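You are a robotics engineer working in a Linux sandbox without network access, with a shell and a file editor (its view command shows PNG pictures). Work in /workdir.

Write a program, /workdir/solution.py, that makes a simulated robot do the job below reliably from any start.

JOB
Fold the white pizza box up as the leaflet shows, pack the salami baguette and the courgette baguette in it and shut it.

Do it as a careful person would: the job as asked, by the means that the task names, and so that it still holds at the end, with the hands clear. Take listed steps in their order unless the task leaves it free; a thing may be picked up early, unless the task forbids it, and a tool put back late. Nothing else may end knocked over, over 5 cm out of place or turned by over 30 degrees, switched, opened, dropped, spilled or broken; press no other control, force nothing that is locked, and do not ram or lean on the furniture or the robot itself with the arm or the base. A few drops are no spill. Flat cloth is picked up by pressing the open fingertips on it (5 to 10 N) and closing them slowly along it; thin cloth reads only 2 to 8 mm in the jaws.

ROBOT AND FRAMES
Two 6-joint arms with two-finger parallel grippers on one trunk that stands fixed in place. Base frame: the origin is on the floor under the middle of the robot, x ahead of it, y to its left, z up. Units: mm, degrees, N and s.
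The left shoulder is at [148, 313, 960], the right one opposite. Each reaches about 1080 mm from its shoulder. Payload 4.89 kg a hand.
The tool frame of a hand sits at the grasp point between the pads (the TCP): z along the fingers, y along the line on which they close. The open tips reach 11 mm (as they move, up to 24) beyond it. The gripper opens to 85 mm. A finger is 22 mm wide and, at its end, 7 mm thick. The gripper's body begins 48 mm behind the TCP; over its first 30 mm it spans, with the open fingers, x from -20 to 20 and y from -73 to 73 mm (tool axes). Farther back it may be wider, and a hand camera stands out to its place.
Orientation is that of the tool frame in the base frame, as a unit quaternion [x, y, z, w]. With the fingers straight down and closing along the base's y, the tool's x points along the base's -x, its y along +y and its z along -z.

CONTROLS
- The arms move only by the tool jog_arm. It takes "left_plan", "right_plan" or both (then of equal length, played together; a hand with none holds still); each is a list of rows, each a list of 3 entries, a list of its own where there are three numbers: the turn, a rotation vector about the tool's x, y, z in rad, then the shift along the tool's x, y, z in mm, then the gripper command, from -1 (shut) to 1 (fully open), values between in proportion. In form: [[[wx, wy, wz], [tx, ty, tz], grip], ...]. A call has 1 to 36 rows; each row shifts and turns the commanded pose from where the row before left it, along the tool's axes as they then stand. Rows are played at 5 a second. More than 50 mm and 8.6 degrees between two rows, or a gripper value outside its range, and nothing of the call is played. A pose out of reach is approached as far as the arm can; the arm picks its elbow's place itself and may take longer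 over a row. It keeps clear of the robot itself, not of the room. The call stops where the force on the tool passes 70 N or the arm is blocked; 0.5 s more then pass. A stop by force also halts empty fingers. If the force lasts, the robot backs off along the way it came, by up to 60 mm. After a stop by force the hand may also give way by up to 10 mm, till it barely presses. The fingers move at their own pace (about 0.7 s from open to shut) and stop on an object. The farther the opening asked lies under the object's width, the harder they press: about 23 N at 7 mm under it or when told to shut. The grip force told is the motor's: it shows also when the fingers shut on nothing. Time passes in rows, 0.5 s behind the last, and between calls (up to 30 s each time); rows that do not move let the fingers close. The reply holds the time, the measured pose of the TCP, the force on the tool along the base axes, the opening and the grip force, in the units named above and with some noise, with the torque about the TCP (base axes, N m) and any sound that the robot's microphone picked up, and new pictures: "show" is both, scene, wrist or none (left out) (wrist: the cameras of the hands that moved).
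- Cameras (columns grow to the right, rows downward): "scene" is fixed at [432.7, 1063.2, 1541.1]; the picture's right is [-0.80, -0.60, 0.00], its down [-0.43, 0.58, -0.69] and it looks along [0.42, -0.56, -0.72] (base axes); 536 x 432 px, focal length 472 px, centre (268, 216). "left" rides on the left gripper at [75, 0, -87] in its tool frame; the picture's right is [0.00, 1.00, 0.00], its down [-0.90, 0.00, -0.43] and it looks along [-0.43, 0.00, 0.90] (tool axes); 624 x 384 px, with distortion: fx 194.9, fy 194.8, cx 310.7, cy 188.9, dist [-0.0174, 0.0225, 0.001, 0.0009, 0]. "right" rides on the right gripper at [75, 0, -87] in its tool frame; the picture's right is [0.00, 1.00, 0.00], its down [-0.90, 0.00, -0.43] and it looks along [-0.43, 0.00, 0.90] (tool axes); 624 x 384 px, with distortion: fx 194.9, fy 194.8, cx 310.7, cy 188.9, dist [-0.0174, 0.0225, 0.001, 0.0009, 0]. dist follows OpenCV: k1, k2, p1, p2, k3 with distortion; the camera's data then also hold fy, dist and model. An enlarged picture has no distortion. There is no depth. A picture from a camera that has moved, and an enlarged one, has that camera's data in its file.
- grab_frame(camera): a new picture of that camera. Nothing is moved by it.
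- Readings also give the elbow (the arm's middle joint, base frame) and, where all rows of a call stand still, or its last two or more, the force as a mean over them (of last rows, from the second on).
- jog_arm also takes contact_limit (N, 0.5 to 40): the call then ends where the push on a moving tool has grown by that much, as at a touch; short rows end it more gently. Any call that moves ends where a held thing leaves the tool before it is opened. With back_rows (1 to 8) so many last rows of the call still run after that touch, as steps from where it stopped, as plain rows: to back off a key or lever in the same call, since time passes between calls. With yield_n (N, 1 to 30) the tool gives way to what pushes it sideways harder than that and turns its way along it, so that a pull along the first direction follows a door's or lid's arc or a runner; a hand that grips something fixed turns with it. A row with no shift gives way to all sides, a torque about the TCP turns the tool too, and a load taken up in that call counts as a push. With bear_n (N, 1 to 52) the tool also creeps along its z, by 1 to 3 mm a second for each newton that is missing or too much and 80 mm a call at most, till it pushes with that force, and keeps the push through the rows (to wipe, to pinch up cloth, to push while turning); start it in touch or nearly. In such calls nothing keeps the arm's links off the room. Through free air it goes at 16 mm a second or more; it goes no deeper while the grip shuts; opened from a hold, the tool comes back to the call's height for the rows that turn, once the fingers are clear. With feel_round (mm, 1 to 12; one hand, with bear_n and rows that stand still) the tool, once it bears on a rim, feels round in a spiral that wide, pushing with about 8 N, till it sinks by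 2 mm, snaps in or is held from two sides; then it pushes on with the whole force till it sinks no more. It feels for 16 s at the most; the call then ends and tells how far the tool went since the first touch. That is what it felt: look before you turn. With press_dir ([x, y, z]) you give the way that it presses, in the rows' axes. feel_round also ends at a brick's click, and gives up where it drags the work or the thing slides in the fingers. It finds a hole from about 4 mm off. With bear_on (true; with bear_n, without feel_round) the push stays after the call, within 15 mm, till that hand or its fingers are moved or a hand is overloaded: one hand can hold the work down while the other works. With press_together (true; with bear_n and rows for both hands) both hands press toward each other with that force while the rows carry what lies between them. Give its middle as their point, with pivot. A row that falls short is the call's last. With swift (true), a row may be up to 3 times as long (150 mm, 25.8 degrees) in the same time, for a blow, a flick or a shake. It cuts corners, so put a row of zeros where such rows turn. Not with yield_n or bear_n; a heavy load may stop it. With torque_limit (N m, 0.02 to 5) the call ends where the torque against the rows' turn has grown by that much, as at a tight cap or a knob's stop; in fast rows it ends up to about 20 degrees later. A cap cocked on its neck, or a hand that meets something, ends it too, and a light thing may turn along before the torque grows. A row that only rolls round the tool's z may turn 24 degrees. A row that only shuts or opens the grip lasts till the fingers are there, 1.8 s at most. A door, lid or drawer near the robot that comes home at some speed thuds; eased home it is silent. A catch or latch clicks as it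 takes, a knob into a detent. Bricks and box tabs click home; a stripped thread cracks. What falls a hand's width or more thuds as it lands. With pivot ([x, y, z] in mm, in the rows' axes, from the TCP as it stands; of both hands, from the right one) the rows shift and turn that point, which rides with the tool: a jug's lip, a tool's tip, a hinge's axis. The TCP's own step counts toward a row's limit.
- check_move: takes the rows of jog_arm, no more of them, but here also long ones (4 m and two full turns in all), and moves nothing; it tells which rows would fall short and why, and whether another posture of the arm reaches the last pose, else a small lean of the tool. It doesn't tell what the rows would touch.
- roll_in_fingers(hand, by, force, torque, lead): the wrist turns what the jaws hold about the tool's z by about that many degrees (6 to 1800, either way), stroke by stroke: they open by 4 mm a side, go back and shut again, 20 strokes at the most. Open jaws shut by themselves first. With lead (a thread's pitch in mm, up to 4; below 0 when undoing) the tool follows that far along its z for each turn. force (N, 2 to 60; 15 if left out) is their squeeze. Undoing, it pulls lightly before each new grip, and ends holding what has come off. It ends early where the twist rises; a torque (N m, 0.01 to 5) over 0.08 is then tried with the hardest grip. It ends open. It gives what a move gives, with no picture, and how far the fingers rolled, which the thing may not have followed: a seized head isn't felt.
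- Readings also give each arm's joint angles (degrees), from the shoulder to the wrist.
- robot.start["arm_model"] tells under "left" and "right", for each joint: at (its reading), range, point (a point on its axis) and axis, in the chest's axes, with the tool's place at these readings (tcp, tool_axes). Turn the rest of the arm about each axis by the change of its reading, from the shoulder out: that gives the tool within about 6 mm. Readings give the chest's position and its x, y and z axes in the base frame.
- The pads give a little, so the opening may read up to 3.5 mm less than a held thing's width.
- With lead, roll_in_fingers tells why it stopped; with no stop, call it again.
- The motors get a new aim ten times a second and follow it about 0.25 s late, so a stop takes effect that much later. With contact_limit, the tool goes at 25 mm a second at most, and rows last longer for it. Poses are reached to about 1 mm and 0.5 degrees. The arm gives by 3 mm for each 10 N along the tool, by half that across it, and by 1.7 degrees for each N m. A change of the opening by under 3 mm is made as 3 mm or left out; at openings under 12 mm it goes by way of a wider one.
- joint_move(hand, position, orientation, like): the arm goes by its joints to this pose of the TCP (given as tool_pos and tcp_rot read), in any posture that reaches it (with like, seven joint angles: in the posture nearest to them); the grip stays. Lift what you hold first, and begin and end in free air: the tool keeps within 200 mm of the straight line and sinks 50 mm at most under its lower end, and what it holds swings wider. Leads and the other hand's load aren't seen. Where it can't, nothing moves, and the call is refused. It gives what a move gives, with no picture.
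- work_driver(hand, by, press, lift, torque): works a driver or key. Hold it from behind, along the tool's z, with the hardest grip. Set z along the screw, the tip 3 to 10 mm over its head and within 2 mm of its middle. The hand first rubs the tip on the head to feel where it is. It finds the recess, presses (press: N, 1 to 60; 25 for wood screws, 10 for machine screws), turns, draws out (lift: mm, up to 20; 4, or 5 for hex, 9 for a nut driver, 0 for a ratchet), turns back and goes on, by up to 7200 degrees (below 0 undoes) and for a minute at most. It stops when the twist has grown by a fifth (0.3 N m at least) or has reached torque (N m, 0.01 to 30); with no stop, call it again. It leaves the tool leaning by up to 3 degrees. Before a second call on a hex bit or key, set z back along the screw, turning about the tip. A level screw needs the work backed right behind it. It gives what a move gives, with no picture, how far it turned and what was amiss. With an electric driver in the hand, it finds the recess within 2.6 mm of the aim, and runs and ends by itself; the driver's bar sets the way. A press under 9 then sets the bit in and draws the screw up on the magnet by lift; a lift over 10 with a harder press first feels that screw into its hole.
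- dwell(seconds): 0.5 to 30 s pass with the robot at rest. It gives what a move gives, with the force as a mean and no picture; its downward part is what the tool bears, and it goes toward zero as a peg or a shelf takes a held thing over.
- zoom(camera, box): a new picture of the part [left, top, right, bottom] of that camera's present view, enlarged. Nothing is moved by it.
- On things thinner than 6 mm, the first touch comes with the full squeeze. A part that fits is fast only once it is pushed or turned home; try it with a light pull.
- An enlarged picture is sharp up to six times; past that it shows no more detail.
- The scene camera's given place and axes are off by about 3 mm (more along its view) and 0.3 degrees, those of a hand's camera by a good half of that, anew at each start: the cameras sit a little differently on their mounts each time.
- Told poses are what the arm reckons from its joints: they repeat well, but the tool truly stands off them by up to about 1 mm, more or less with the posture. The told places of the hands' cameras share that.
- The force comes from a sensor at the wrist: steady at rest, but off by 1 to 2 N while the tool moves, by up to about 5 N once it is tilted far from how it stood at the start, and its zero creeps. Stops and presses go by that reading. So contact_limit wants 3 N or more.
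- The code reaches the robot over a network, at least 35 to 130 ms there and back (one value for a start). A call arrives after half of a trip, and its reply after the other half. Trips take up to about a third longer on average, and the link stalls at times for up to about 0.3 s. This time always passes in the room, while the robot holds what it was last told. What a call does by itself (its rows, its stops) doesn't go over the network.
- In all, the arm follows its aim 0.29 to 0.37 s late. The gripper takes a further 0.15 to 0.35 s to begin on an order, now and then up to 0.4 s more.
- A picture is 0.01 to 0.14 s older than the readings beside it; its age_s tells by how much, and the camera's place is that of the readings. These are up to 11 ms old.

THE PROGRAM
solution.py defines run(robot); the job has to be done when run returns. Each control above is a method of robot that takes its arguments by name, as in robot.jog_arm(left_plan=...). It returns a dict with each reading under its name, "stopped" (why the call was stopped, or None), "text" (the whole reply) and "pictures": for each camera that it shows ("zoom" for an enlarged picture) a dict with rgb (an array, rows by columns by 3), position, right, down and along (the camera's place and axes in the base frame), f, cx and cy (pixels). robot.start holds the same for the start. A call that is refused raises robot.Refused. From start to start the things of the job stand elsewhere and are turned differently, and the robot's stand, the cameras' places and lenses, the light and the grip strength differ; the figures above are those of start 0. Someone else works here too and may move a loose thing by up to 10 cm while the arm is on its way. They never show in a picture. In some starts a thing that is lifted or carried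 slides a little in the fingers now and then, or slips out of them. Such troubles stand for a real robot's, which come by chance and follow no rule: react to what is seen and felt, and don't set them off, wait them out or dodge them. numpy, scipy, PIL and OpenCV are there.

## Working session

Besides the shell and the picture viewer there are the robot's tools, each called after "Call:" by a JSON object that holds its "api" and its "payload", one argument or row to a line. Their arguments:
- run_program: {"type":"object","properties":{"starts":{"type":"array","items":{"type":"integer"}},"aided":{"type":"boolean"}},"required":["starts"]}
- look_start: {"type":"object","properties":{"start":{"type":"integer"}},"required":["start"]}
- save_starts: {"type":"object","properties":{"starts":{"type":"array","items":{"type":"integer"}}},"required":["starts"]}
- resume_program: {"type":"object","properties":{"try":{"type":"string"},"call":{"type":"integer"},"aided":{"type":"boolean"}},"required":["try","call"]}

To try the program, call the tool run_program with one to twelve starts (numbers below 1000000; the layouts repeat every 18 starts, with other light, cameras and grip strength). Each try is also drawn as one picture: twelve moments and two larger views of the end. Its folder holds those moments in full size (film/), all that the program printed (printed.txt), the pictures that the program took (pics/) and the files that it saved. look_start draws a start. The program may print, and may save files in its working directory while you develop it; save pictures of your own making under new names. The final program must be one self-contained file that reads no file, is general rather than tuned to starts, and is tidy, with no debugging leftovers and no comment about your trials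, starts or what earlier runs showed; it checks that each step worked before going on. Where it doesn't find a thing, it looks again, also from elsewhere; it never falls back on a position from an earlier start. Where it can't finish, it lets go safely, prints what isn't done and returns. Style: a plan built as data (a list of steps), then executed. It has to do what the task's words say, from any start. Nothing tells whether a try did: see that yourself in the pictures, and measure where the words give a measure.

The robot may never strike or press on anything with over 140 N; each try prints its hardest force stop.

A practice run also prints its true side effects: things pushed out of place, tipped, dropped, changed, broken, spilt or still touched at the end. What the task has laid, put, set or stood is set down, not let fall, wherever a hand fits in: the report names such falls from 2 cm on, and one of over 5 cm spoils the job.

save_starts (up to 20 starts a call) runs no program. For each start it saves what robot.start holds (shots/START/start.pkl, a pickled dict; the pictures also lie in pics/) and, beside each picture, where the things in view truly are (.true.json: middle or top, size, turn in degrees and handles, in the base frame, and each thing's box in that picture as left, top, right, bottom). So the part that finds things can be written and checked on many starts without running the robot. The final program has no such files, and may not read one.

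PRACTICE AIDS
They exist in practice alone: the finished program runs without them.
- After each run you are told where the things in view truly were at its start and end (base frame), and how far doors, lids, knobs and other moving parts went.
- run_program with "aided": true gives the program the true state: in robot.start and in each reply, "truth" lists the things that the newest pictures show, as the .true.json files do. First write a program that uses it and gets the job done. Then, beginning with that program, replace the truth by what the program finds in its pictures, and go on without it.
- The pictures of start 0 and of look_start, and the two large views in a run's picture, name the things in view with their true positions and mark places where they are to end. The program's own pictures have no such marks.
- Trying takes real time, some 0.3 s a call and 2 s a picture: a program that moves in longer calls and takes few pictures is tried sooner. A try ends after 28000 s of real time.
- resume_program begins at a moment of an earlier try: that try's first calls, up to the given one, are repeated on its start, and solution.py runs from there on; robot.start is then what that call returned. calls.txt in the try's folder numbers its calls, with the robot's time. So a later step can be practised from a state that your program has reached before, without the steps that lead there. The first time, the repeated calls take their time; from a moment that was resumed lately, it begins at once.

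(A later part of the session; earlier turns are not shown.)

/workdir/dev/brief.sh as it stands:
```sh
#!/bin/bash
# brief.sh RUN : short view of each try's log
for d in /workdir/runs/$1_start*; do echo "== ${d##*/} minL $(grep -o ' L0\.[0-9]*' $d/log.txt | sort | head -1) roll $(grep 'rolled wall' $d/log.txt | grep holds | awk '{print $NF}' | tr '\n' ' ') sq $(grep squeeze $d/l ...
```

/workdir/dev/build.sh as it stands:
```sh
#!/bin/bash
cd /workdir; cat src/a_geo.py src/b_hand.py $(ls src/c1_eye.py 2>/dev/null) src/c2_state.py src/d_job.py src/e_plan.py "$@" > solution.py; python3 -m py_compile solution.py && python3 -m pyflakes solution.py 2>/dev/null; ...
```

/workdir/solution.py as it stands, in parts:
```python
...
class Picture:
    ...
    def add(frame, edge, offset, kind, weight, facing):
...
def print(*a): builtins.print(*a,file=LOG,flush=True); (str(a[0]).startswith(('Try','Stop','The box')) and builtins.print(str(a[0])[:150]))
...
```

Call:
{"api": "run_program", "payload": {
  "starts": [5402,5403,5407,5413,5416,5417]
}}

```text
start 5402: the program ran to its end; ended at 1125 s after 487 calls; force stops 0; side effects: none; picture: runs/084_start5402/film.png
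truly, at the start (base frame, mm): white pizza box middle [761.0, 485.0, 741.0], turned -28.0 degrees; salami baguette middle [758.0, 124.0, 763.0], turned -46.0 degrees; white pizza box inside top [762.0, 486.0, 743.0], turned -28.0 degrees; courgette baguette middle [829.0, 182.0, 763.0], turned -54.0 degrees; white pizza box left front ear middle [602.0, 431.0, 741.0], turned to -0.0 degrees (shut 90.0, open 0.0); white pizza box left side middle [659.0, 539.0, 741.0], turned to 0.0 degrees (shut 90.0, open 0.0); white pizza box front wall middle [704.0, 378.0, 741.0], turned to -0.0 degrees (shut 90.0, open 0.0); white pizza box wall top middle [692.0, 354.0, 741.0], turned to -0.0 degrees (shut 90.0, open 0.0); white pizza box left back ear middle [716.0, 645.0, 741.0], turned to 0.0 degrees (shut 90.0, open 0.0); white pizza box inner wall middle [679.0, 330.0, 741.0], turned to 0.0 degrees (shut 90.0, open 0.0); white pizza box back wall middle [818.0, 591.0, 741.0], turned to -0.0 degrees (shut 90.0, open 0.0); white pizza box right front ear middle [806.0, 322.0, 741.0], turned to -0.0 degrees (shut 90.0, open 0.0); white pizza box left lid wing middle [781.0, 746.0, 741.0], turned to 0.0 degrees (shut 90.0, open 0.0); white pizza box right side middle [863.0, 430.0, 741.0], turned to 0.0 degrees (shut 90.0, open 0.0); yellow plug middle [758.0, -198.0, 747.0], turned -81.0 degrees
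truly, at the end (base frame, mm): white pizza box middle [708.0, 456.0, 741.0], turned 14.0 degrees; salami baguette middle [747.0, 465.0, 754.0], turned -76.0 degrees; white pizza box inside top [708.0, 457.0, 743.0], turned 14.0 degrees; courgette baguette middle [670.0, 447.0, 754.0], turned -76.0 degrees; white pizza box lid middle [706.0, 463.0, 786.0], turned to 94.4 degrees (shut 90.0, open 0.0); white pizza box wall top middle [731.0, 365.0, 789.0], turned to 93.2 degrees (shut 90.0, open 0.0); white pizza box right lid wing middle [789.0, 481.0, 768.0], turned to 96.6 degrees (shut 90.0, open 0.0); white pizza box right side middle [797.0, 478.0, 766.0], turned to 89.7 degrees (shut 90.0, open 0.0); white pizza box right front ear middle [791.0, 380.0, 766.0], turned to 89.6 degrees (shut 90.0, open 0.0); white pizza box right back ear middle [748.0, 562.0, 766.0], turned to 89.4 degrees (shut 90.0, open 0.0); white pizza box inner wall middle [730.0, 369.0, 766.0], turned to 85.9 degrees (shut 90.0, open 0.0); white pizza box lid flap middle [729.0, 373.0, 764.0], turned to 85.3 degrees (shut 90.0, open 0.0); white pizza box front wall middle [732.0, 362.0, 766.0], turned to 89.4 degrees (shut 90.0, open 0.0); white pizza box back wall middle [685.0, 551.0, 766.0], turned to 87.5 degrees (shut 90.0, open 0.0); white pizza box left lid wing middle [625.0, 440.0, 768.0], turned to 96.9 degrees (shut 90.0, open 0.0); white pizza box left side middle [619.0, 434.0, 766.0], turned to 89.8 degrees (shut 90.0, open 0.0)
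truly, parts that move: white pizza box left front ear turns from 90 (shut) to 0 (open) degrees: -0 at the start, -27.8 to 151 on the way, 89.6 at the end; white pizza box left side turns from 90 (shut) to 0 (open) degrees: 0 at the start, 0 to 147.7 on the way, 89.8 at the end; white pizza box front wall turns from 90 (shut) to 0 (open) degrees: -0 at the start, -1.7 to 90.5 on the way, 89.4 at the end; white pizza box wall top turns from 90 (shut) to 0 (open) degrees: -0 at the start, -0.4 to 95 on the way, 93.2 at the end; white pizza box left back ear turns from 90 (shut) to 0 (open) degrees: 0 at the start, -27.8 to 152.3 on the way, 90.5 at the end; white pizza box inner wall turns from 90 (shut) to 0 (open) degrees: 0 at the start, -0.6 to 126.2 on the way, 85.9 at the end; white pizza box back wall turns from 90 (shut) to 0 (open) degrees: -0 at the start, -1 to 90.5 on the way, 87.5 at the end; white pizza box right front ear turns from 90 (shut) to 0 (open) degrees: -0 at the start, -26.8 to 151.3 on the way, 89.6 at the end
The box is folded, packed and shut.

start 5403: the program ran to its end; ended at 1059 s after 456 calls; force stops 0; side effects: none; picture: runs/084_start5403/film.png
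truly, at the start (base frame, mm): white pizza box middle [796.0, 499.0, 741.0], turned 18.0 degrees; salami baguette middle [748.0, 189.0, 763.0], turned 172.0 degrees; white pizza box inside top [795.0, 501.0, 743.0], turned 18.0 degrees; courgette baguette middle [728.0, 99.0, 763.0], turned 164.0 degrees; white pizza box left back ear middle [648.0, 577.0, 741.0], turned to 0.0 degrees (shut 90.0, open 0.0); white pizza box left side middle [686.0, 462.0, 741.0], turned to 0.0 degrees (shut 90.0, open 0.0); white pizza box left lid wing middle [620.0, 693.0, 741.0], turned to 0.0 degrees (shut 90.0, open 0.0); white pizza box left front ear middle [725.0, 346.0, 741.0], turned to -0.0 degrees (shut 90.0, open 0.0); white pizza box back wall middle [757.0, 614.0, 741.0], turned to -0.0 degrees (shut 90.0, open 0.0); serving board middle [738.0, 145.0, 746.0], turned 167.0 degrees; white pizza box lid middle [721.0, 723.0, 741.0], turned to 0.0 degrees (shut 90.0, open 0.0); red plug middle [756.0, -58.0, 747.0], turned -81.0 degrees
truly, at the end (base frame, mm): white pizza box middle [707.0, 455.0, 741.0], turned 14.0 degrees; salami baguette middle [746.0, 462.0, 754.0], turned 104.0 degrees; white pizza box inside top [706.0, 457.0, 743.0], turned 14.0 degrees; courgette baguette middle [669.0, 442.0, 754.0], turned 104.0 degrees; white pizza box lid middle [705.0, 462.0, 787.0], turned to 94.3 degrees (shut 90.0, open 0.0); white pizza box wall top middle [730.0, 365.0, 789.0], turned to 92.7 degrees (shut 90.0, open 0.0); white pizza box right lid wing middle [788.0, 481.0, 768.0], turned to 95.8 degrees (shut 90.0, open 0.0); white pizza box right side middle [795.0, 478.0, 766.0], turned to 89.7 degrees (shut 90.0, open 0.0); white pizza box right front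 ear middle [790.0, 380.0, 766.0], turned to 89.6 degrees (shut 90.0, open 0.0); white pizza box right back ear middle [746.0, 562.0, 766.0], turned to 89.4 degrees (shut 90.0, open 0.0); white pizza box inner wall middle [729.0, 368.0, 766.0], turned to 86.4 degrees (shut 90.0, open 0.0); white pizza box lid flap middle [728.0, 373.0, 764.0], turned to 85.4 degrees (shut 90.0, open 0.0); white pizza box front wall middle [730.0, 361.0, 766.0], turned to 89.4 degrees (shut 90.0, open 0.0); white pizza box back wall middle [682.0, 550.0, 766.0], turned to 87.5 degrees (shut 90.0, open 0.0); white pizza box left lid wing middle [623.0, 438.0, 768.0], turned to 95.6 degrees (shut 90.0, open 0.0); white pizza box left side middle [618.0, 433.0, 766.0], turned to 89.7 degrees (shut 90.0, open 0.0)
truly, parts that move: white pizza box left back ear turns from 90 (shut) to 0 (open) degrees: 0 at the start, -26.5 to 152.1 on the way, 90.4 at the end; white pizza box left side turns from 90 (shut) to 0 (open) degrees: 0 at the start, 0 to 146.9 on the way, 89.7 at the end; white pizza box left lid wing turns from 90 (shut) to 0 (open) degrees: 0 at the start, 0 to 161.7 on the way, 95.6 at the end; white pizza box left front ear turns from 90 (shut) to 0 (open) degrees: -0 at the start, -26 to 152.3 on the way, 89.6 at the end; white pizza box back wall turns from 90 (shut) to 0 (open) degrees: -0 at the start, -0.8 to 90.5 on the way, 87.5 at the end; white pizza box lid turns from 90 (shut) to 0 (open) degrees: 0 at the start, -3.1 to 94.3 on the way, 94.3 at the end; white pizza box right back ear turns from 90 (shut) to 0 (open) degrees: 0 at the start, -26.9 to 152.5 on the way, 89.4 at the end; white pizza box right side turns from 90 (shut) to 0 (open) degrees: 0 at the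 start, 0 to 147.1 on the way, 89.7 at the end
The box is folded, packed and shut.

start 5407: the program ran to its end; ended at 1077 s after 451 calls; force stops 0; side effects: none; picture: runs/084_start5407/film.png
truly, at the start (base frame, mm): white pizza box middle [758.0, 537.0, 741.0], turned 14.0 degrees; salami baguette middle [823.0, 193.0, 763.0], turned 89.0 degrees; white pizza box inside top [757.0, 538.0, 743.0], turned 14.0 degrees; courgette baguette middle [732.0, 203.0, 763.0], turned 81.0 degrees; white pizza box left side middle [646.0, 508.0, 741.0], turned to 0.0 degrees (shut 90.0, open 0.0); white pizza box left back ear middle [616.0, 625.0, 741.0], turned to 0.0 degrees (shut 90.0, open 0.0); white pizza box left front ear middle [676.0, 390.0, 741.0], turned to -0.0 degrees (shut 90.0, open 0.0); white pizza box left lid wing middle [596.0, 743.0, 741.0], turned to 0.0 degrees (shut 90.0, open 0.0); white pizza box back wall middle [728.0, 654.0, 741.0], turned to -0.0 degrees (shut 90.0, open 0.0); white pizza box front wall middle [787.0, 420.0, 741.0], turned to -0.0 degrees (shut 90.0, open 0.0)
truly, at the end (base frame, mm): white pizza box middle [707.0, 453.0, 741.0], turned 15.0 degrees; white pizza box inside top [706.0, 454.0, 743.0], turned 15.0 degrees; courgette baguette middle [671.0, 440.0, 754.0], turned 105.0 degrees; white pizza box lid middle [705.0, 459.0, 786.0], turned to 94.5 degrees (shut 90.0, open 0.0); white pizza box wall top middle [730.0, 362.0, 789.0], turned to 92.8 degrees (shut 90.0, open 0.0); white pizza box right lid wing middle [788.0, 478.0, 767.0], turned to 96.0 degrees (shut 90.0, open 0.0); white pizza box right side middle [795.0, 476.0, 766.0], turned to 89.7 degrees (shut 90.0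, open 0.0); white pizza box right back ear middle [746.0, 559.0, 766.0], turned to 89.4 degrees (shut 90.0, open 0.0); white pizza box right front ear middle [791.0, 378.0, 766.0], turned to 89.6 degrees (shut 90.0, open 0.0); white pizza box inner wall middle [729.0, 366.0, 766.0], turned to 86.4 degrees (shut 90.0, open 0.0); white pizza box lid flap middle [728.0, 370.0, 763.0], turned to 85.2 degrees (shut 90.0, open 0.0); white pizza box back wall middle [682.0, 547.0, 766.0], turned to 87.5 degrees (shut 90.0, open 0.0); white pizza box front wall middle [731.0, 359.0, 766.0], turned to 89.4 degrees (shut 90.0, open 0.0); white pizza box left lid wing middle [624.0, 436.0, 767.0], turned to 97.0 degrees (shut 90.0, open 0.0); white pizza box left side middle [618.0, 430.0, 766.0], turned to 90.2 degrees (shut 90.0, open 0.0); white pizza box left front ear middle [670.0, 347.0, 765.0], turned to 89.6 degrees (shut 90.0, open 0.0)
truly, parts that move: white pizza box left side turns from 90 (shut) to 0 (open) degrees: 0 at the start, 0 to 146.6 on the way, 90.2 at the end; white pizza box left back ear turns from 90 (shut) to 0 (open) degrees: 0 at the start, -25.6 to 151.6 on the way, 90.1 at the end; white pizza box left front ear turns from 90 (shut) to 0 (open) degrees: -0 at the start, -25.2 to 152.8 on the way, 89.6 at the end; white pizza box left lid wing turns from 90 (shut) to 0 (open) degrees: 0 at the start, 0 to 163.8 on the way, 97 at the end; white pizza box back wall turns from 90 (shut) to 0 (open) degrees: -0 at the start, -0.8 to 90.5 on the way, 87.5 at the end; white pizza box front wall turns from 90 (shut) to 0 (open) degrees: -0 at the start, -1.8 to 90.5 on the way, 89.4 at the end; white pizza box right side turns from 90 (shut) to 0 (open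) degrees: 0 at the start, 0 to 147.3 on the way, 89.7 at the end; white pizza box right back ear turns from 90 (shut) to 0 (open) degrees: 0 at the start, -27.6 to 152 on the way, 89.4 at the end
The box is folded, packed and shut.

start 5413: the program ran to its end; ended at 1080 s after 450 calls; force stops 0; side effects: none; picture: runs/084_start5413/film.png
truly, at the start (base frame, mm): white pizza box middle [853.0, 483.0, 741.0], turned -3.0 degrees; salami baguette middle [819.0, 124.0, 763.0], turned 58.0 degrees; white pizza box inside top [853.0, 485.0, 743.0], turned -3.0 degrees; courgette baguette middle [746.0, 179.0, 763.0], turned 50.0 degrees; white pizza box left side middle [738.0, 490.0, 741.0], turned to 0.0 degrees (shut 90.0, open 0.0); white pizza box left back ear middle [744.0, 610.0, 741.0], turned to 0.0 degrees (shut 90.0, open 0.0); white pizza box left front ear middle [731.0, 368.0, 741.0], turned to -0.0 degrees (shut 90.0, open 0.0); white pizza box left lid wing middle [761.0, 728.0, 741.0], turned to 0.0 degrees (shut 90.0, open 0.0); red plug middle [756.0, -58.0, 747.0], turned -81.0 degrees; white pizza box back wall middle [860.0, 604.0, 741.0], turned to -0.0 degrees (shut 90.0, open 0.0); yellow plug middle [758.0, -198.0, 747.0], turned -81.0 degrees; white pizza box front wall middle [846.0, 363.0, 741.0], turned to -0.0 degrees (shut 90.0, open 0.0); white pizza box wall top middle [845.0, 336.0, 741.0], turned to -0.0 degrees (shut 90.0, open 0.0); white pizza box lid middle [866.0, 719.0, 741.0], turned to 0.0 degrees (shut 90.0, open 0.0); white pizza box inner wall middle [843.0, 309.0, 741.0], turned to 0.0 degrees (shut 90.0, open 0.0); serving board middle [783.0, 151.0, 746.0], turned 53.0 degrees
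truly, at the end (base frame, mm): white pizza box middle [712.0, 457.0, 741.0], turned 14.0 degrees; salami baguette middle [751.0, 466.0, 754.0], turned 105.0 degrees; white pizza box inside top [712.0, 458.0, 743.0], turned 14.0 degrees; courgette baguette middle [675.0, 445.0, 754.0], turned 103.0 degrees; white pizza box lid middle [710.0, 464.0, 786.0], turned to 94.5 degrees (shut 90.0, open 0.0); white pizza box wall top middle [735.0, 366.0, 789.0], turned to 92.4 degrees (shut 90.0, open 0.0); white pizza box right lid wing middle [793.0, 482.0, 767.0], turned to 96.0 degrees (shut 90.0, open 0.0); white pizza box right side middle [801.0, 480.0, 766.0], turned to 89.6 degrees (shut 90.0, open 0.0); white pizza box right front ear middle [796.0, 382.0, 766.0], turned to 89.6 degrees (shut 90.0, open 0.0); white pizza box right back ear middle [751.0, 563.0, 766.0], turned to 89.4 degrees (shut 90.0, open 0.0); white pizza box inner wall middle [734.0, 370.0, 766.0], turned to 86.7 degrees (shut 90.0, open 0.0); white pizza box lid flap middle [733.0, 374.0, 763.0], turned to 85.2 degrees (shut 90.0, open 0.0); white pizza box front wall middle [736.0, 363.0, 766.0], turned to 89.4 degrees (shut 90.0, open 0.0); white pizza box back wall middle [688.0, 551.0, 766.0], turned to 87.5 degrees (shut 90.0, open 0.0); white pizza box left lid wing middle [629.0, 440.0, 767.0], turned to 96.5 degrees (shut 90.0, open 0.0); white pizza box left side middle [623.0, 434.0, 766.0], turned to 90.0 degrees (shut 90.0, open 0.0)
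truly, parts that move: white pizza box left side turns from 90 (shut) to 0 (open) degrees: 0 at the start, 0 to 147.1 on the way, 90 at the end; white pizza box left back ear turns from 90 (shut) to 0 (open) degrees: 0 at the start, -27.1 to 152 on the way, 90.4 at the end; white pizza box left front ear turns from 90 (shut) to 0 (open) degrees: -0 at the start, -26.6 to 151.2 on the way, 89.6 at the end; white pizza box left lid wing turns from 90 (shut) to 0 (open) degrees: 0 at the start, 0 to 162.8 on the way, 96.5 at the end; white pizza box back wall turns from 90 (shut) to 0 (open) degrees: -0 at the start, -1.1 to 90.5 on the way, 87.5 at the end; white pizza box front wall turns from 90 (shut) to 0 (open) degrees: -0 at the start, -1.8 to 90.5 on the way, 89.4 at the end; white pizza box wall top turns from 90 (shut) to 0 (open) degrees: -0 at the start, -0 to 94.2 on the way, 92.4 at the end; white pizza box lid turns from 90 (shut) to 0 (open) degrees: 0 at the start, -2.9 to 94.5 on the way, 94.5 at the end
The box is folded, packed and shut.

start 5416: the program ran to its end; ended at 1128 s after 449 calls; force stops 0; side effects: none; picture: runs/084_start5416/film.png
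truly, at the start (base frame, mm): white pizza box middle [784.0, 493.0, 741.0], turned -9.0 degrees; salami baguette middle [734.0, 135.0, 763.0], turned -18.0 degrees; white pizza box inside top [785.0, 495.0, 743.0], turned -9.0 degrees; courgette baguette middle [771.0, 220.0, 763.0], turned -26.0 degrees; white pizza box left side middle [670.0, 511.0, 741.0], turned to 0.0 degrees (shut 90.0, open 0.0); white pizza box left front ear middle [651.0, 390.0, 741.0], turned to -0.0 degrees (shut 90.0, open 0.0); white pizza box left back ear middle [689.0, 630.0, 741.0], turned to 0.0 degrees (shut 90.0, open 0.0)
truly, at the end (base frame, mm): white pizza box middle [708.0, 450.0, 741.0], turned 15.0 degrees; salami baguette middle [745.0, 461.0, 754.0], turned -74.0 degrees; white pizza box inside top [707.0, 452.0, 743.0], turned 15.0 degrees; white pizza box lid middle [706.0, 457.0, 786.0], turned to 94.5 degrees (shut 90.0, open 0.0); white pizza box wall top middle [732.0, 360.0, 789.0], turned to 92.7 degrees (shut 90.0, open 0.0); white pizza box right lid wing middle [789.0, 476.0, 767.0], turned to 95.3 degrees (shut 90.0, open 0.0); white pizza box right side middle [796.0, 474.0, 766.0], turned to 89.7 degrees (shut 90.0, open 0.0); white pizza box right back ear middle [746.0, 557.0, 766.0], turned to 89.4 degrees (shut 90.0, open 0.0); white pizza box right front ear middle [792.0, 376.0, 766.0], turned to 89.6 degrees (shut 90.0, open 0.0); white pizza box back wall middle [683.0, 545.0, 766.0], turned to 87.5 degrees (shut 90.0, open 0.0); white pizza box inner wall middle [731.0, 363.0, 766.0], turned to 86.4 degrees (shut 90.0, open 0.0); white pizza box lid flap middle [729.0, 368.0, 763.0], turned to 85.2 degrees (shut 90.0, open 0.0); white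 pizza box front wall middle [732.0, 357.0, 766.0], turned to 89.4 degrees (shut 90.0, open 0.0); white pizza box left lid wing middle [624.0, 433.0, 767.0], turned to 96.4 degrees (shut 90.0, open 0.0); white pizza box left side middle [619.0, 427.0, 766.0], turned to 90.1 degrees (shut 90.0, open 0.0); white pizza box left back ear middle [621.0, 524.0, 765.0], turned to 89.4 degrees (shut 90.0, open 0.0)
truly, parts that move: white pizza box left side turns from 90 (shut) to 0 (open) degrees: 0 at the start, 0 to 147.8 on the way, 90.1 at the end; white pizza box left front ear turns from 90 (shut) to 0 (open) degrees: -0 at the start, -27.8 to 151.8 on the way, 89.6 at the end; white pizza box left back ear turns from 90 (shut) to 0 (open) degrees: 0 at the start, -27.8 to 151.9 on the way, 89.4 at the end; white pizza box back wall turns from 90 (shut) to 0 (open) degrees: -0 at the start, -0.6 to 90.3 on the way, 87.5 at the end; white pizza box right back ear turns from 90 (shut) to 0 (open) degrees: 0 at the start, -27.8 to 152.5 on the way, 89.4 at the end; white pizza box right side turns from 90 (shut) to 0 (open) degrees: 0 at the start, 0 to 147.6 on the way, 89.7 at the end; white pizza box lid turns from 90 (shut) to 0 (open) degrees: 0 at the start, -1.8 to 94.5 on the way, 94.5 at the end; white pizza box front wall turns from 90 (shut) to 0 (open) degrees: -0 at the start, -0.1 to 90.5 on the way, 89.4 at the end
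The box is folded, packed and shut.

start 5417: the program ran to its end; ended at 1097 s after 453 calls; force stops 0; side effects: none; picture: runs/084_start5417/film.png
truly, at the start (base frame, mm): white pizza box middle [835.0, 557.0, 741.0], turned 18.0 degrees; salami baguette middle [811.0, 114.0, 763.0], turned -26.0 degrees; white pizza box inside top [834.0, 559.0, 743.0], turned 18.0 degrees; courgette baguette middle [859.0, 193.0, 763.0], turned -34.0 degrees; white pizza box left back ear middle [688.0, 637.0, 741.0], turned to 0.0 degrees (shut 90.0, open 0.0); red plug middle [806.0, -58.0, 747.0], turned -81.0 degrees; white pizza box left side middle [725.0, 522.0, 741.0], turned to 0.0 degrees (shut 90.0, open 0.0); white pizza box left lid wing middle [661.0, 753.0, 741.0], turned to 0.0 degrees (shut 90.0, open 0.0); yellow plug middle [808.0, -198.0, 747.0], turned -81.0 degrees
truly, at the end (base frame, mm): white pizza box middle [747.0, 451.0, 741.0], turned 14.0 degrees; salami baguette middle [785.0, 462.0, 754.0], turned -75.0 degrees; white pizza box inside top [747.0, 453.0, 743.0], turned 14.0 degrees; white pizza box lid middle [745.0, 458.0, 786.0], turned to 94.5 degrees (shut 90.0, open 0.0); white pizza box wall top middle [770.0, 360.0, 789.0], turned to 91.5 degrees (shut 90.0, open 0.0); white pizza box right lid wing middle [828.0, 476.0, 767.0], turned to 96.1 degrees (shut 90.0, open 0.0); white pizza box right side middle [836.0, 473.0, 766.0], turned to 89.7 degrees (shut 90.0, open 0.0); white pizza box right front ear middle [830.0, 376.0, 766.0], turned to 89.6 degrees (shut 90.0, open 0.0); white pizza box right back ear middle [787.0, 557.0, 766.0], turned to 89.4 degrees (shut 90.0, open 0.0); white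 pizza box inner wall middle [769.0, 364.0, 766.0], turned to 87.7 degrees (shut 90.0, open 0.0); white pizza box lid flap middle [768.0, 368.0, 763.0], turned to 85.2 degrees (shut 90.0, open 0.0); white pizza box front wall middle [771.0, 357.0, 766.0], turned to 89.4 degrees (shut 90.0, open 0.0); white pizza box back wall middle [723.0, 546.0, 766.0], turned to 87.5 degrees (shut 90.0, open 0.0); white pizza box left lid wing middle [663.0, 434.0, 767.0], turned to 95.8 degrees (shut 90.0, open 0.0); white pizza box left side middle [658.0, 429.0, 766.0], turned to 90.2 degrees (shut 90.0, open 0.0); white pizza box left front ear middle [709.0, 345.0, 765.0], turned to 89.6 degrees (shut 90.0, open 0.0)
truly, parts that move: white pizza box left back ear turns from 90 (shut) to 0 (open) degrees: 0 at the start, -27.9 to 152.1 on the way, 90.4 at the end; white pizza box left side turns from 90 (shut) to 0 (open) degrees: 0 at the start, 0 to 147.3 on the way, 90.2 at the end; white pizza box left lid wing turns from 90 (shut) to 0 (open) degrees: 0 at the start, 0 to 162 on the way, 95.8 at the end; white pizza box back wall turns from 90 (shut) to 0 (open) degrees: -0 at the start, -1.9 to 90.5 on the way, 87.5 at the end; white pizza box front wall turns from 90 (shut) to 0 (open) degrees: -0 at the start, -1.8 to 90.6 on the way, 89.4 at the end; white pizza box left front ear turns from 90 (shut) to 0 (open) degrees: -0 at the start, -27.4 to 150.8 on the way, 89.6 at the end; white pizza box right side turns from 90 (shut) to 0 (open) degrees: 0 at the start, 0 to 147.8 on the way, 89.7 at the end; white pizza box wall top turns from 90 (shut) to 0 (open) degrees: -0 at the start, -0 to 95 on the way, 91.5 at the end
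The box is folded, packed and shut.
```

```bash
cd /workdir; dev/brief.sh 084; cat runs/084_start5402/log.txt | cut -c1-170
```

```text
== 084_start5402 minL  L0.52 roll 11.6  sq 49.3:0.17 48.9:1.10 48.5:1.83 49.3:1.10 48.9:1.73 
   [183] left-the-tool rise roll_front_wall row 4 (left hand):  [-2.3, 1.2, 4.1]
[487] t=1125 (706.4 455.3 14.1) L0.73  back=87 lid=94 flap=54 top=90 s c
== 084_start5403 minL  L0.51 roll 12.5  sq 49.3:0.47 48.9:1.70 49.3:0.87 48.9:1.73 
   [39] left-the-tool rise drag_blank row 4 (left hand):  [0.3, 0.0, 0.0]
   [185] left-the-tool rise roll_front_wall row 4 (left hand):  [-0.2, -1.5, 2.5]
   [445] left-the-tool follow shut_lid row 24 (left hand): [-1.5, -2.3, 17.2]
[456] t=1059 (705.7 454.7 14.5) L0.76  back=87 lid=95 flap=54 top=90 s c
== 084_start5407 minL  L0.50 roll 11.1  sq 49.3:0.57 48.9:1.57 49.3:1.57 
   [21] left-the-tool rise calibrate row 4 (left hand):  [0.5, -0.2, -0.1]
   [188] left-the-tool lock_front_wall roll_front_wall row 7 (left hand):  [1.9, 0.1, 1.7]
   [203] left-the-tool press_tabs_home lock_front_wall row 3 (left hand):  [1.7, -0.1, 4.9]
[451] t=1077 (707.4 453.2 14.7) L0.74  back=87 lid=95 flap=54 top=90 s c
== 084_start5413 minL  L0.46 roll 12.5  sq 49.3:1.07 48.9:1.77 49.3:1.37 
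   [40] left-the-tool rise drag_blank row 4 (left hand):  [0.5, -0.2, 0.3]
   [185] left-the-tool rise roll_front_wall row 4 (left hand):  [-4.0, 0.3, 3.6]
[450] t=1080 (711.6 455.5 14.5) L0.78  back=87 lid=95 flap=54 top=90 s c
== 084_start5416 minL  L0.55 roll 10.5  sq 49.3:1.47 49.3:0.80 48.9:2.30 
   [183] left-the-tool rise roll_front_wall row 4 (left hand):  [1.2, -0.3, 3.8]
   [199] left-the-tool press_tabs_home lock_front_wall row 3 (left hand):  [2.3, 0.7, 2.7]
[449] t=1128 (707.0 450.9 15.0) L0.79  back=87 lid=95 flap=53 top=90 s c
== 084_start5417 minL  L0.53 roll 11.2  sq 49.3:1.03 48.9:1.60 49.3:1.40 
   [183] left-the-tool rise roll_front_wall row 4 (left hand):  [-2.3, 1.0, -1.1]
   [202] left-the-tool press_tabs_home lock_front_wall row 1 (left hand):  [-0.8, 2.1, -2.2]
   [220] left-the-tool press_tabs_home lock_front_wall row 9 (left hand):  [-1.4, 1.2, -3.9]
[453] t=1097 (746.6 450.7 14.1) L0.77  back=87 lid=95 flap=54 top=90 s c
[16] t=24 (760.6 482.8 -28.0) L0.82  
   [19] STOP stopped in row 17 (left hand): the force on the tool changed by as muc
[33] t=63 (759.8 484.3 -28.0) L0.83  
   [36] STOP stopped in row 18 (left hand): the force on the tool changed by as muc
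[42] t=88 (645.1 530.0 -31.5) L0.84  
   [47] holds left card 3.6
[56] t=136 (643.9 532.7 -31.3) L0.78  near=88 nfe=-13 nbe=-13
   [61] holds left side 2.8
[68] t=160 (660.8 525.1 -30.1) L0.77  near=87 nfe=-13 nbe=-13
   [72] holds right inner wall 2.8
   [78] holds left card 3.2
[89] t=220 (660.2 526.9 -29.8) L0.76  near=87 nfe=-13 nbe=-13 far=88 ffe=-13 fbe=-13
   [97] holds right inner wall 2.8
   [102] holds left ear 2.8
[112] t=282 (660.4 526.5 -30.0) L0.74  near=87 nfe=-13 nbe=-13 far=87 ffe=92 fbe=-12
   [117] holds left ear 3.2
[127] t=326 (660.3 526.7 -30.0) L0.75  near=87 nfe=-13 nbe=-13 far=87 ffe=92 fbe=89
   [132] holds left ear 2.8
[142] t=369 (659.8 526.4 -29.7) L0.74  near=87 nfe=-13 nbe=91 far=86 ffe=92 fbe=90
   [147] holds left ear 3.2
[157] t=413 (657.8 528.0 -28.9) L0.74  near=86 nfe=92 nbe=90 far=87 ffe=92 fbe=89
   [166] holds left card 3.6
[175] t=454 (658.7 529.7 -28.8) L0.69  near=86 nfe=92 nbe=90 far=86 ffe=92 fbe=89 inner=45
   [178] STOP stopped in row 18 (left hand): the force on the tool changed by as muc
   [183] left-the-tool rise roll_front_wall row 4 (left hand):  [-2.3, 1.2, 4.1]
   [192] holds left rolled wall 11.6
   [197] press 10.8 [-1.36, 1.88, 4.03] [-2.33, 2.53, 1.86] [615.0, 431.2, 817.2]
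   [199] press 10.8 [-2.71, 0.8, 2.95] [-0.92, 3.34, 11.44] [615.4, 431.6, 811.5]
   [201] press 10.8 [-2.68, 0.26, 2.34] [-1.91, 4.18, 15.07] [615.5, 431.6, 811.2]
   [203] press 10.4 [-2.71, -0.35, 1.87] [-0.31, 5.01, 19.14] [615.9, 432.0, 810.7]
   [205] press 10.4 [-2.58, -1.16, 1.32] [-0.72, 4.55, 21.36] [616.0, 432.1, 809.6]
   [207] press 10.4 [-2.29, -0.97, 1.06] [-0.83, 4.42, 24.82] [616.0, 432.0, 809.5]
   [209] press 10.4 [-2.14, -0.99, 0.69] [-0.68, 2.56, 28.79] [616.0, 432.3, 809.3]
   [211] press 10.4 [-1.84, -1.22, 0.19] [-1.3, 3.94, 33.36] [616.2, 432.4, 809.1]
   [213] press 10.4 [-1.67, -1.29, -0.12] [-1.57, 3.58, 38.13] [616.2, 432.3, 809.0]
   [214] press 10.4 [-1.64, -1.31, -0.14] [-1.53, 3.59, 38.14] [616.2, 432.3, 809.0]
   [218] press 9.2 [-0.18, 0.75, 0.02] [-1.9, 1.56, 0.88] [615.9, 431.4, 817.4]
   [220] press 9.2 [0.39, 0.82, 0.01] [-1.12, 3.16, 11.83] [616.2, 431.9, 811.3]
   [222] press 9.2 [0.45, 0.73, -0.05] [-1.02, 3.32, 14.49] [616.4, 432.5, 810.6]
   [224] press 9.2 [0.56, 0.78, -0.05] [-0.21, 2.88, 19.2] [616.3, 432.4, 810.5]
   [226] press 9.2 [0.53, 0.79, -0.04] [-0.4, 2.71, 21.94] [616.2, 432.4, 810.2]
   [228] press 9.7 [0.43, 0.42, 0.0] [-0.8, 4.4, 24.81] [616.8, 433.4, 809.1]
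   [229] heard click, click
   [230] press 9.7 [0.4, 0.09, -0.02] [-1.01, 4.75, 29.2] [616.9, 433.4, 808.3]
   [232] press 9.7 [0.62, 0.15, -0.04] [-1.35, 4.27, 33.08] [616.9, 433.3, 808.2]
   [234] press 9.7 [0.82, 0.29, -0.04] [-1.23, 4.55, 37.05] [617.2, 433.2, 807.5]
   [236] press 9.7 [1.08, 0.48, -0.05] [-1.51, 4.17, 40.68] [616.9, 433.5, 806.8]
   [238] press 9.7 [1.28, 0.51, -0.05] [-1.79, 3.81, 45.08] [616.8, 433.6, 806.4]
   [239] press 9.7 [1.05, 0.26, 0.0] [-1.78, 3.78, 44.96] [616.8, 433.6, 806.4]
[249] t=584 (710.2 498.1 -30.0) L0.65  front=90 top=90 inner=90
   [255] holds left side 2.8
[262] t=615 (680.9 461.4 18.2) L0.66  front=90 top=90 inner=90
   [266] holds right side wall 2.8
   [272] holds left card 5.2
[281] t=660 (680.5 460.6 18.3) L0.53  back=30 flap=-4 nw=23 top=90
   [287] holds left card 3.2
[297] t=698 (680.3 461.2 18.3) L0.56  back=22 nw=73 top=90
   [303] holds left card 3.2
[313] t=737 (680.3 460.6 18.4) L0.52  back=16 nw=73 fw=72 top=90
   [319] holds left card 3.2
[329] t=773 (680.0 461.5 18.3) L0.52  back=8 flap=66 nw=73 fw=71 top=90
[339] t=807 (679.8 460.9 18.3) L0.52  flap=65 nw=72 fw=97 top=90
   [348] holds left side 2.8
[355] t=842 (715.3 459.9 0.3) L0.61  flap=66 nw=73 fw=97 top=90
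   [359] holds right side wall 2.8
[369] t=885 (714.5 460.3 0.4) L0.54  flap=67 nw=98 fw=97 top=90
   [378] holds left side 2.8
[385] t=920 (706.5 455.0 14.2) L0.59  flap=65 nw=98 fw=97 top=90
   [394] STOP stopped in row 4 (left hand): the force on the tool changed by as much
   [402] squeeze 49.3 -> 50.0 0.17
   [409] squeeze 48.9 -> 49.6 1.10
   [416] squeeze 48.5 -> 49.6 1.83
   held {'sal': [757.0, 121.7, 134.0, 803.9]} [756.3 122.8 829. ]
   held {'sal': [743.4, 464.7, 104.0, 803.0]} [743.2 465.2 828.1]
[430] t=995 (706.6 455.2 14.1) L0.60  flap=63 nw=97 fw=97 top=90 s
   [439] STOP stopped in row 3 (left hand): the force on the tool changed by as much
   [447] squeeze 49.3 -> 49.6 1.10
   [454] squeeze 48.9 -> 49.6 1.73
   held {'cou': [826.7, 180.4, 126.0, 803.9]} [827.1 180.8 828.8]
   held {'cou': [666.9, 445.1, 104.0, 803.0]} [667.  444.8 828.1]
[468] t=1062 (706.4 455.1 14.1) L0.63  flap=64 nw=98 fw=97 top=90 s c
   [472] bear [-4.1, -0.3, 17.6] [-0.6  0.5 -0.5] 
   [475] shut [-0.2, 1.6, 0.6] 73.6 [-3.8, -0.2, 18.2] [648.5, 331.8, 811.1] 
   [476] shut [-0.2, 1.0, 1.0] 73.6 [-3.9, -0.8, 17.7] [648.5, 331.9, 811.1] 
   [477] shut [1.9, -1.8, 1.2] 52.4 [-3.5, -0.2, 17.7] [648.6, 332.1, 811.1] 
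   [478] shut [0.3, 1.3, 1.2] 85.3 [-3.4, -1.0, 17.7] [648.7, 331.7, 811.1] 
   [482] shut [0.0, 0.7, 0.7] 85.3 [-0.2, 0.9, -0.6] [520.2, -115.9, 1038.4] 
   [483] shut [-0.4, 0.7, -0.4] 84.8 [-0.2, 1.0, -0.6] [520.2, -115.9, 1038.4] 
[487] t=1125 (706.4 455.3 14.1) L0.73  back=87 lid=94 flap=54 top=90 s c
The box is folded, packed and shut.
```

View /workdir/runs/084_start5417/film.png

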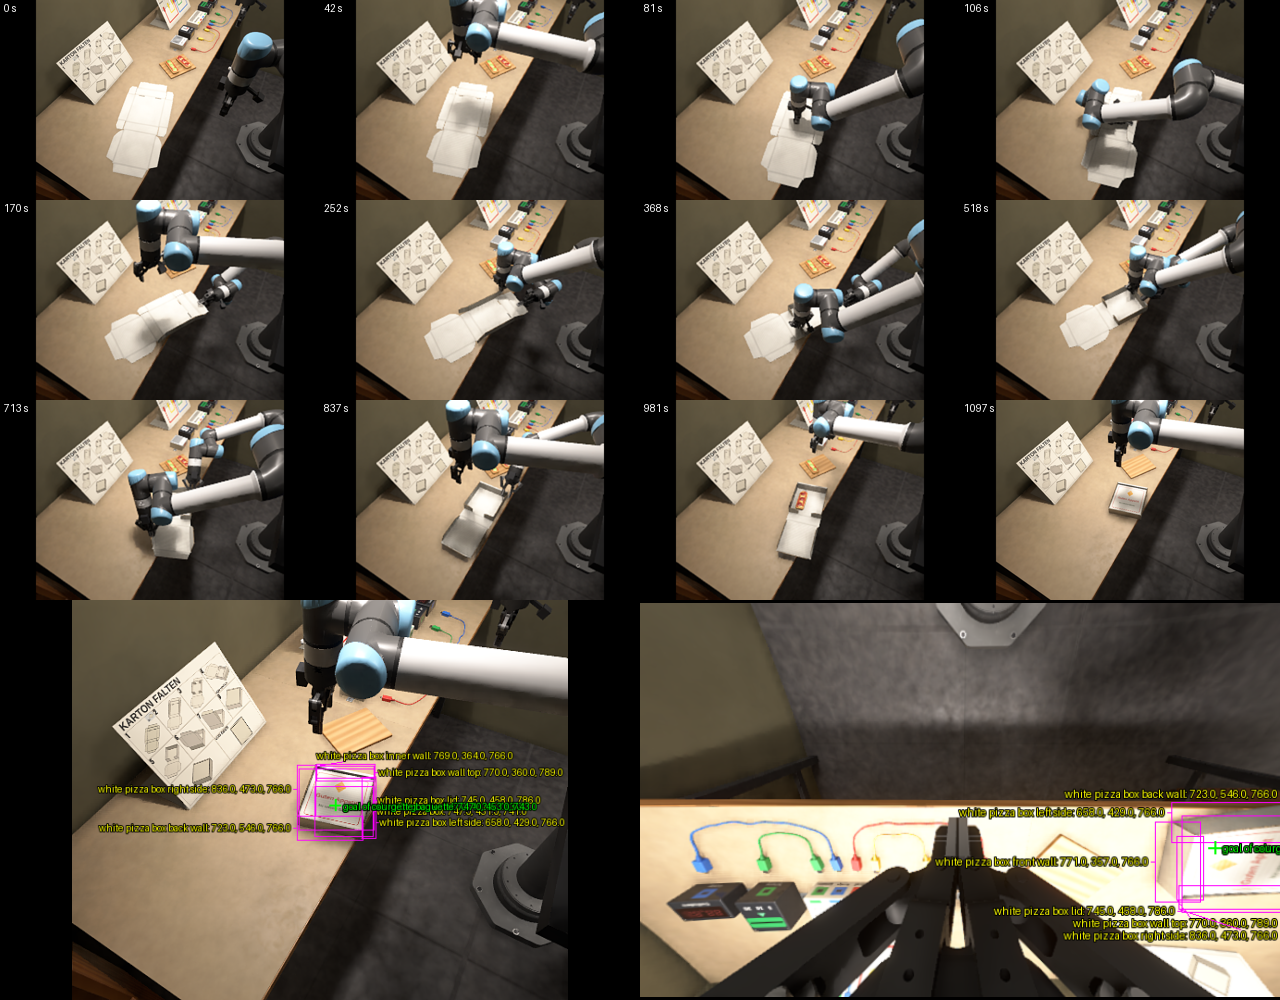

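```bash
cd /workdir && ls; ls runs/084_start5417 | head -8; ls *.png /tmp/*leaf* 2>/dev/null | head; for s in 5403 5407 5413 5416 5417; do echo $s $(grep -B1 -m1 'heard click' runs/084_start$s/log.txt | cut -c1-100); done
```

```text
__pycache__
dev
pics
runs
shots
solution.py
src
start0
calls.txt
film
film.png
log.txt
look_004.pkl
look_007.pkl
look_010.pkl
look_013.pkl
/tmp/leaf.png
5403 [204] press 9.7 [-1.96, 0.82, 1.9] [1.24, 0.58, 15.47] [615.1, 432.8, 809.6] [205] heard click, click
5407 [205] press 10.1 [-0.01, -2.63, -1.2] [3.44, 4.87, 20.38] [614.9, 432.4, 808.8] [206] heard click, click
5413 [207] press 9.8 [-1.26, -2.51, 1.16] [-3.71, 4.4, 20.27] [619.1, 433.9, 808.8] [207] heard click, click
5416 [205] press 9.7 [-0.38, -2.24, -0.96] [2.39, 1.78, 20.14] [618.1, 431.4, 808.3] [206] heard click, click
5417 [206] press 9.7 [-0.32, -2.28, 0.13] [0.19, 5.83, 18.32] [664.8, 422.3, 809.2] [207] heard click, click
```

View /tmp/leaf.png

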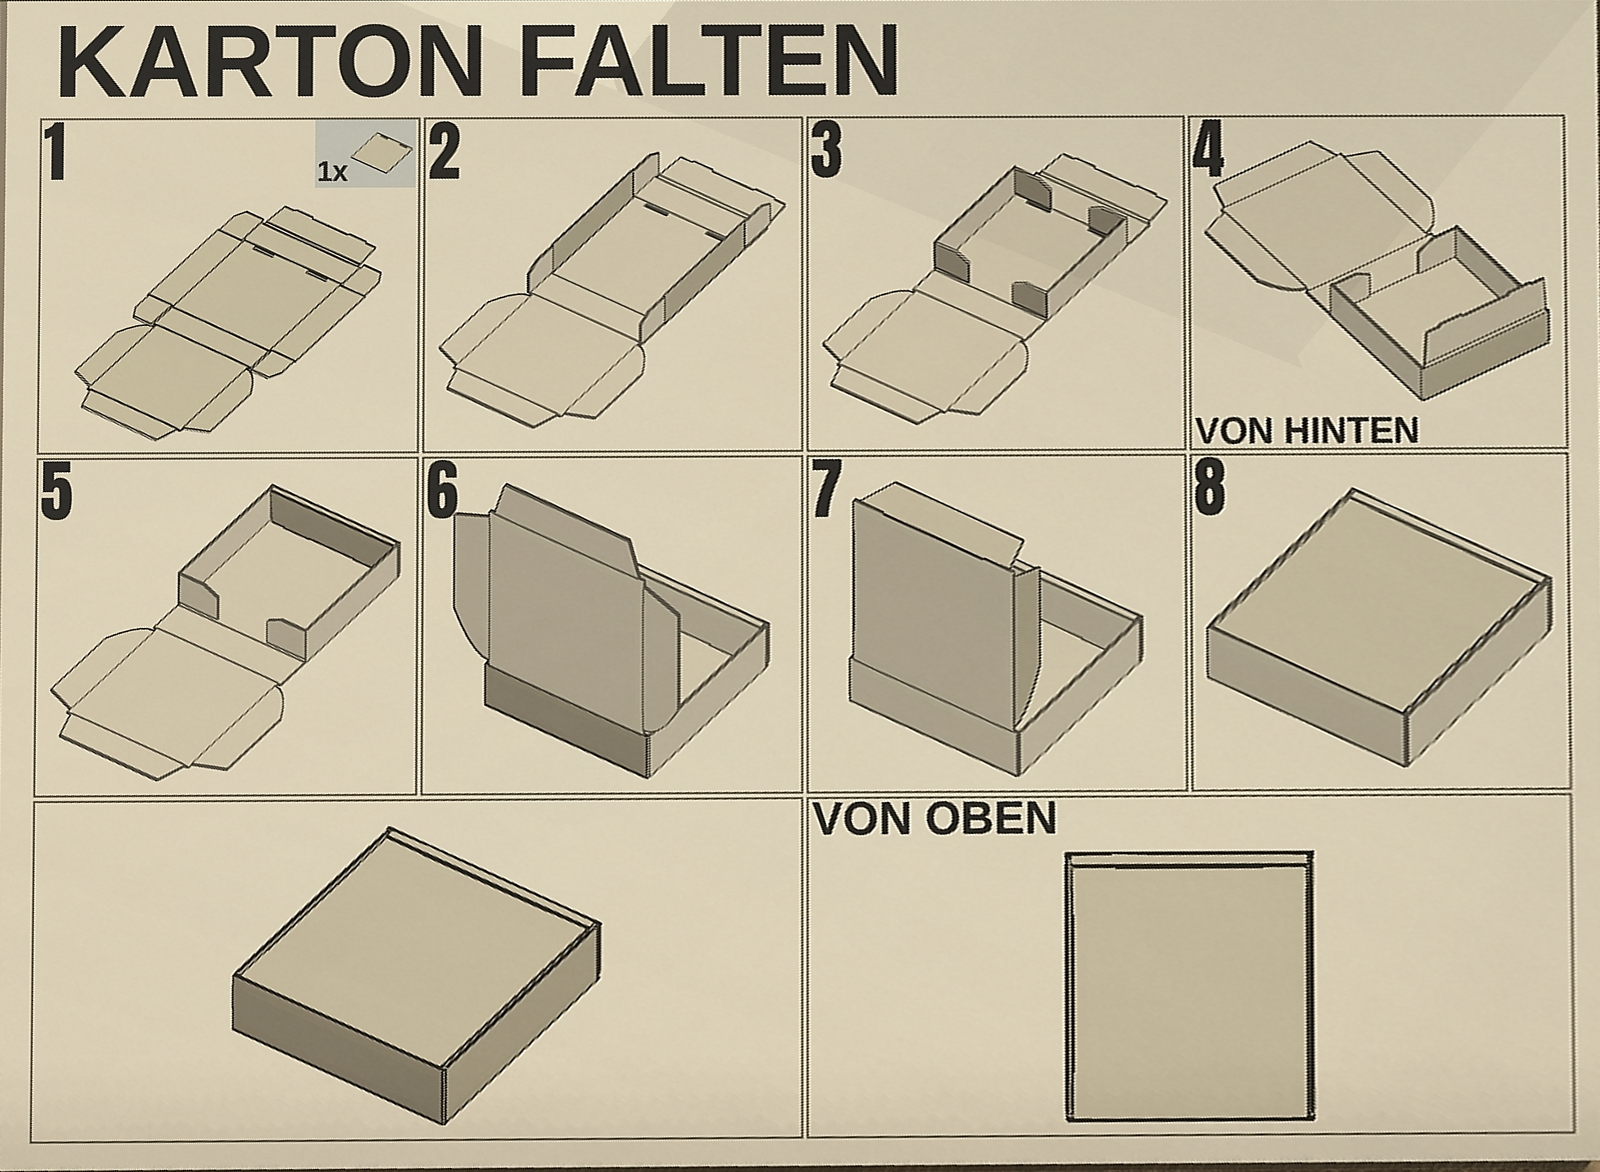

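```bash
cd /workdir && dev/build.sh && python3 -m pyflakes solution.py; awk 'length>120{print FILENAME": "FNR": "length}' solution.py; python3 - <<'E'
import ast,re
s=open('/workdir/solution.py').read(); t=ast.parse(s)
names=set()
for n in ast.walk(t):
    if isinstance(n,(ast.FunctionDef,ast.ClassDef)): names.add(n.name)
    if isinstance(n,ast.Name) and isinstance(n.ctx,ast.Store): names.add(n.id)
    if isinstance(n,ast.Attribute) and isinstance(n.ctx,ast.Store): names.add(n.attr)
    if isinstance(n,ast.arg): names.add(n.arg)
print([n for n in names if len(re.findall(r'\b%s\b'%n,s))<2])
E
grep -n "print\|open(" solution.py; grep -n "#" solution.py | cut -c1-150
```

```text
solution.py: 482: 122
solution.py: 1355: 122
['__getitem__']
444:    corrugation faces the camera, as is the border printed on the lid; a bent crease is a change of shade."""
1379:            print(f"Trying to {step.what}: {trouble}.")
1392:        print("The box is folded, packed and shut.")
1394:        print(f"Stopped: {trouble}. Not done: {'; '.join(step.what for step in pending)}.")
20:# ---------------------------------------------------------------- poses
84:# ---------------------------------------------------------------- the box
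87:SET = 0.6  # the share of a long-held bend that a crease keeps
90:# Flat coordinates: origin under the middle of the floor, y toward the lid, x away from the robot.
91:# Each panel has its parent, a point of its crease, the way it extends from there, its size and its cut edges.
216:# ---------------------------------------------------------------- the baguettes
230:# ---------------------------------------------------------------- the hands
376:# ---------------------------------------------------------------- seeing
378:GLARE = 245  # pixels brighter than this have lost their colour
656:# ---------------------------------------------------------------- what is known
660:TABLE, BOARD = 750.0, 12.0  # the usual height of a table and of a board on it, until they have been felt
768:# ---------------------------------------------------------------- moving and holding the box
770:# Where the box lies for each part of the work: its distance from the table's edge, its y and its turn.
771:# What is gripped by its faces has to overhang the table, and what is pressed on has to lie on it.
772:# The second row is the change that keeps it in reach, for every 50 mm that the table stands beyond x = 600.
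780:BOARD_REACH = (95, 70)  # how far round a baguette its board may reach, with a margin
912:# ---------------------------------------------------------------- folding
1035:    # A light hold lets the inner wall slide down; a firmer one draws tabs that have missed back to their slots.
1179:# ---------------------------------------------------------------- packing and shutting
1310:# ---------------------------------------------------------------- the plan
python3.13: No module named pyflakes
```

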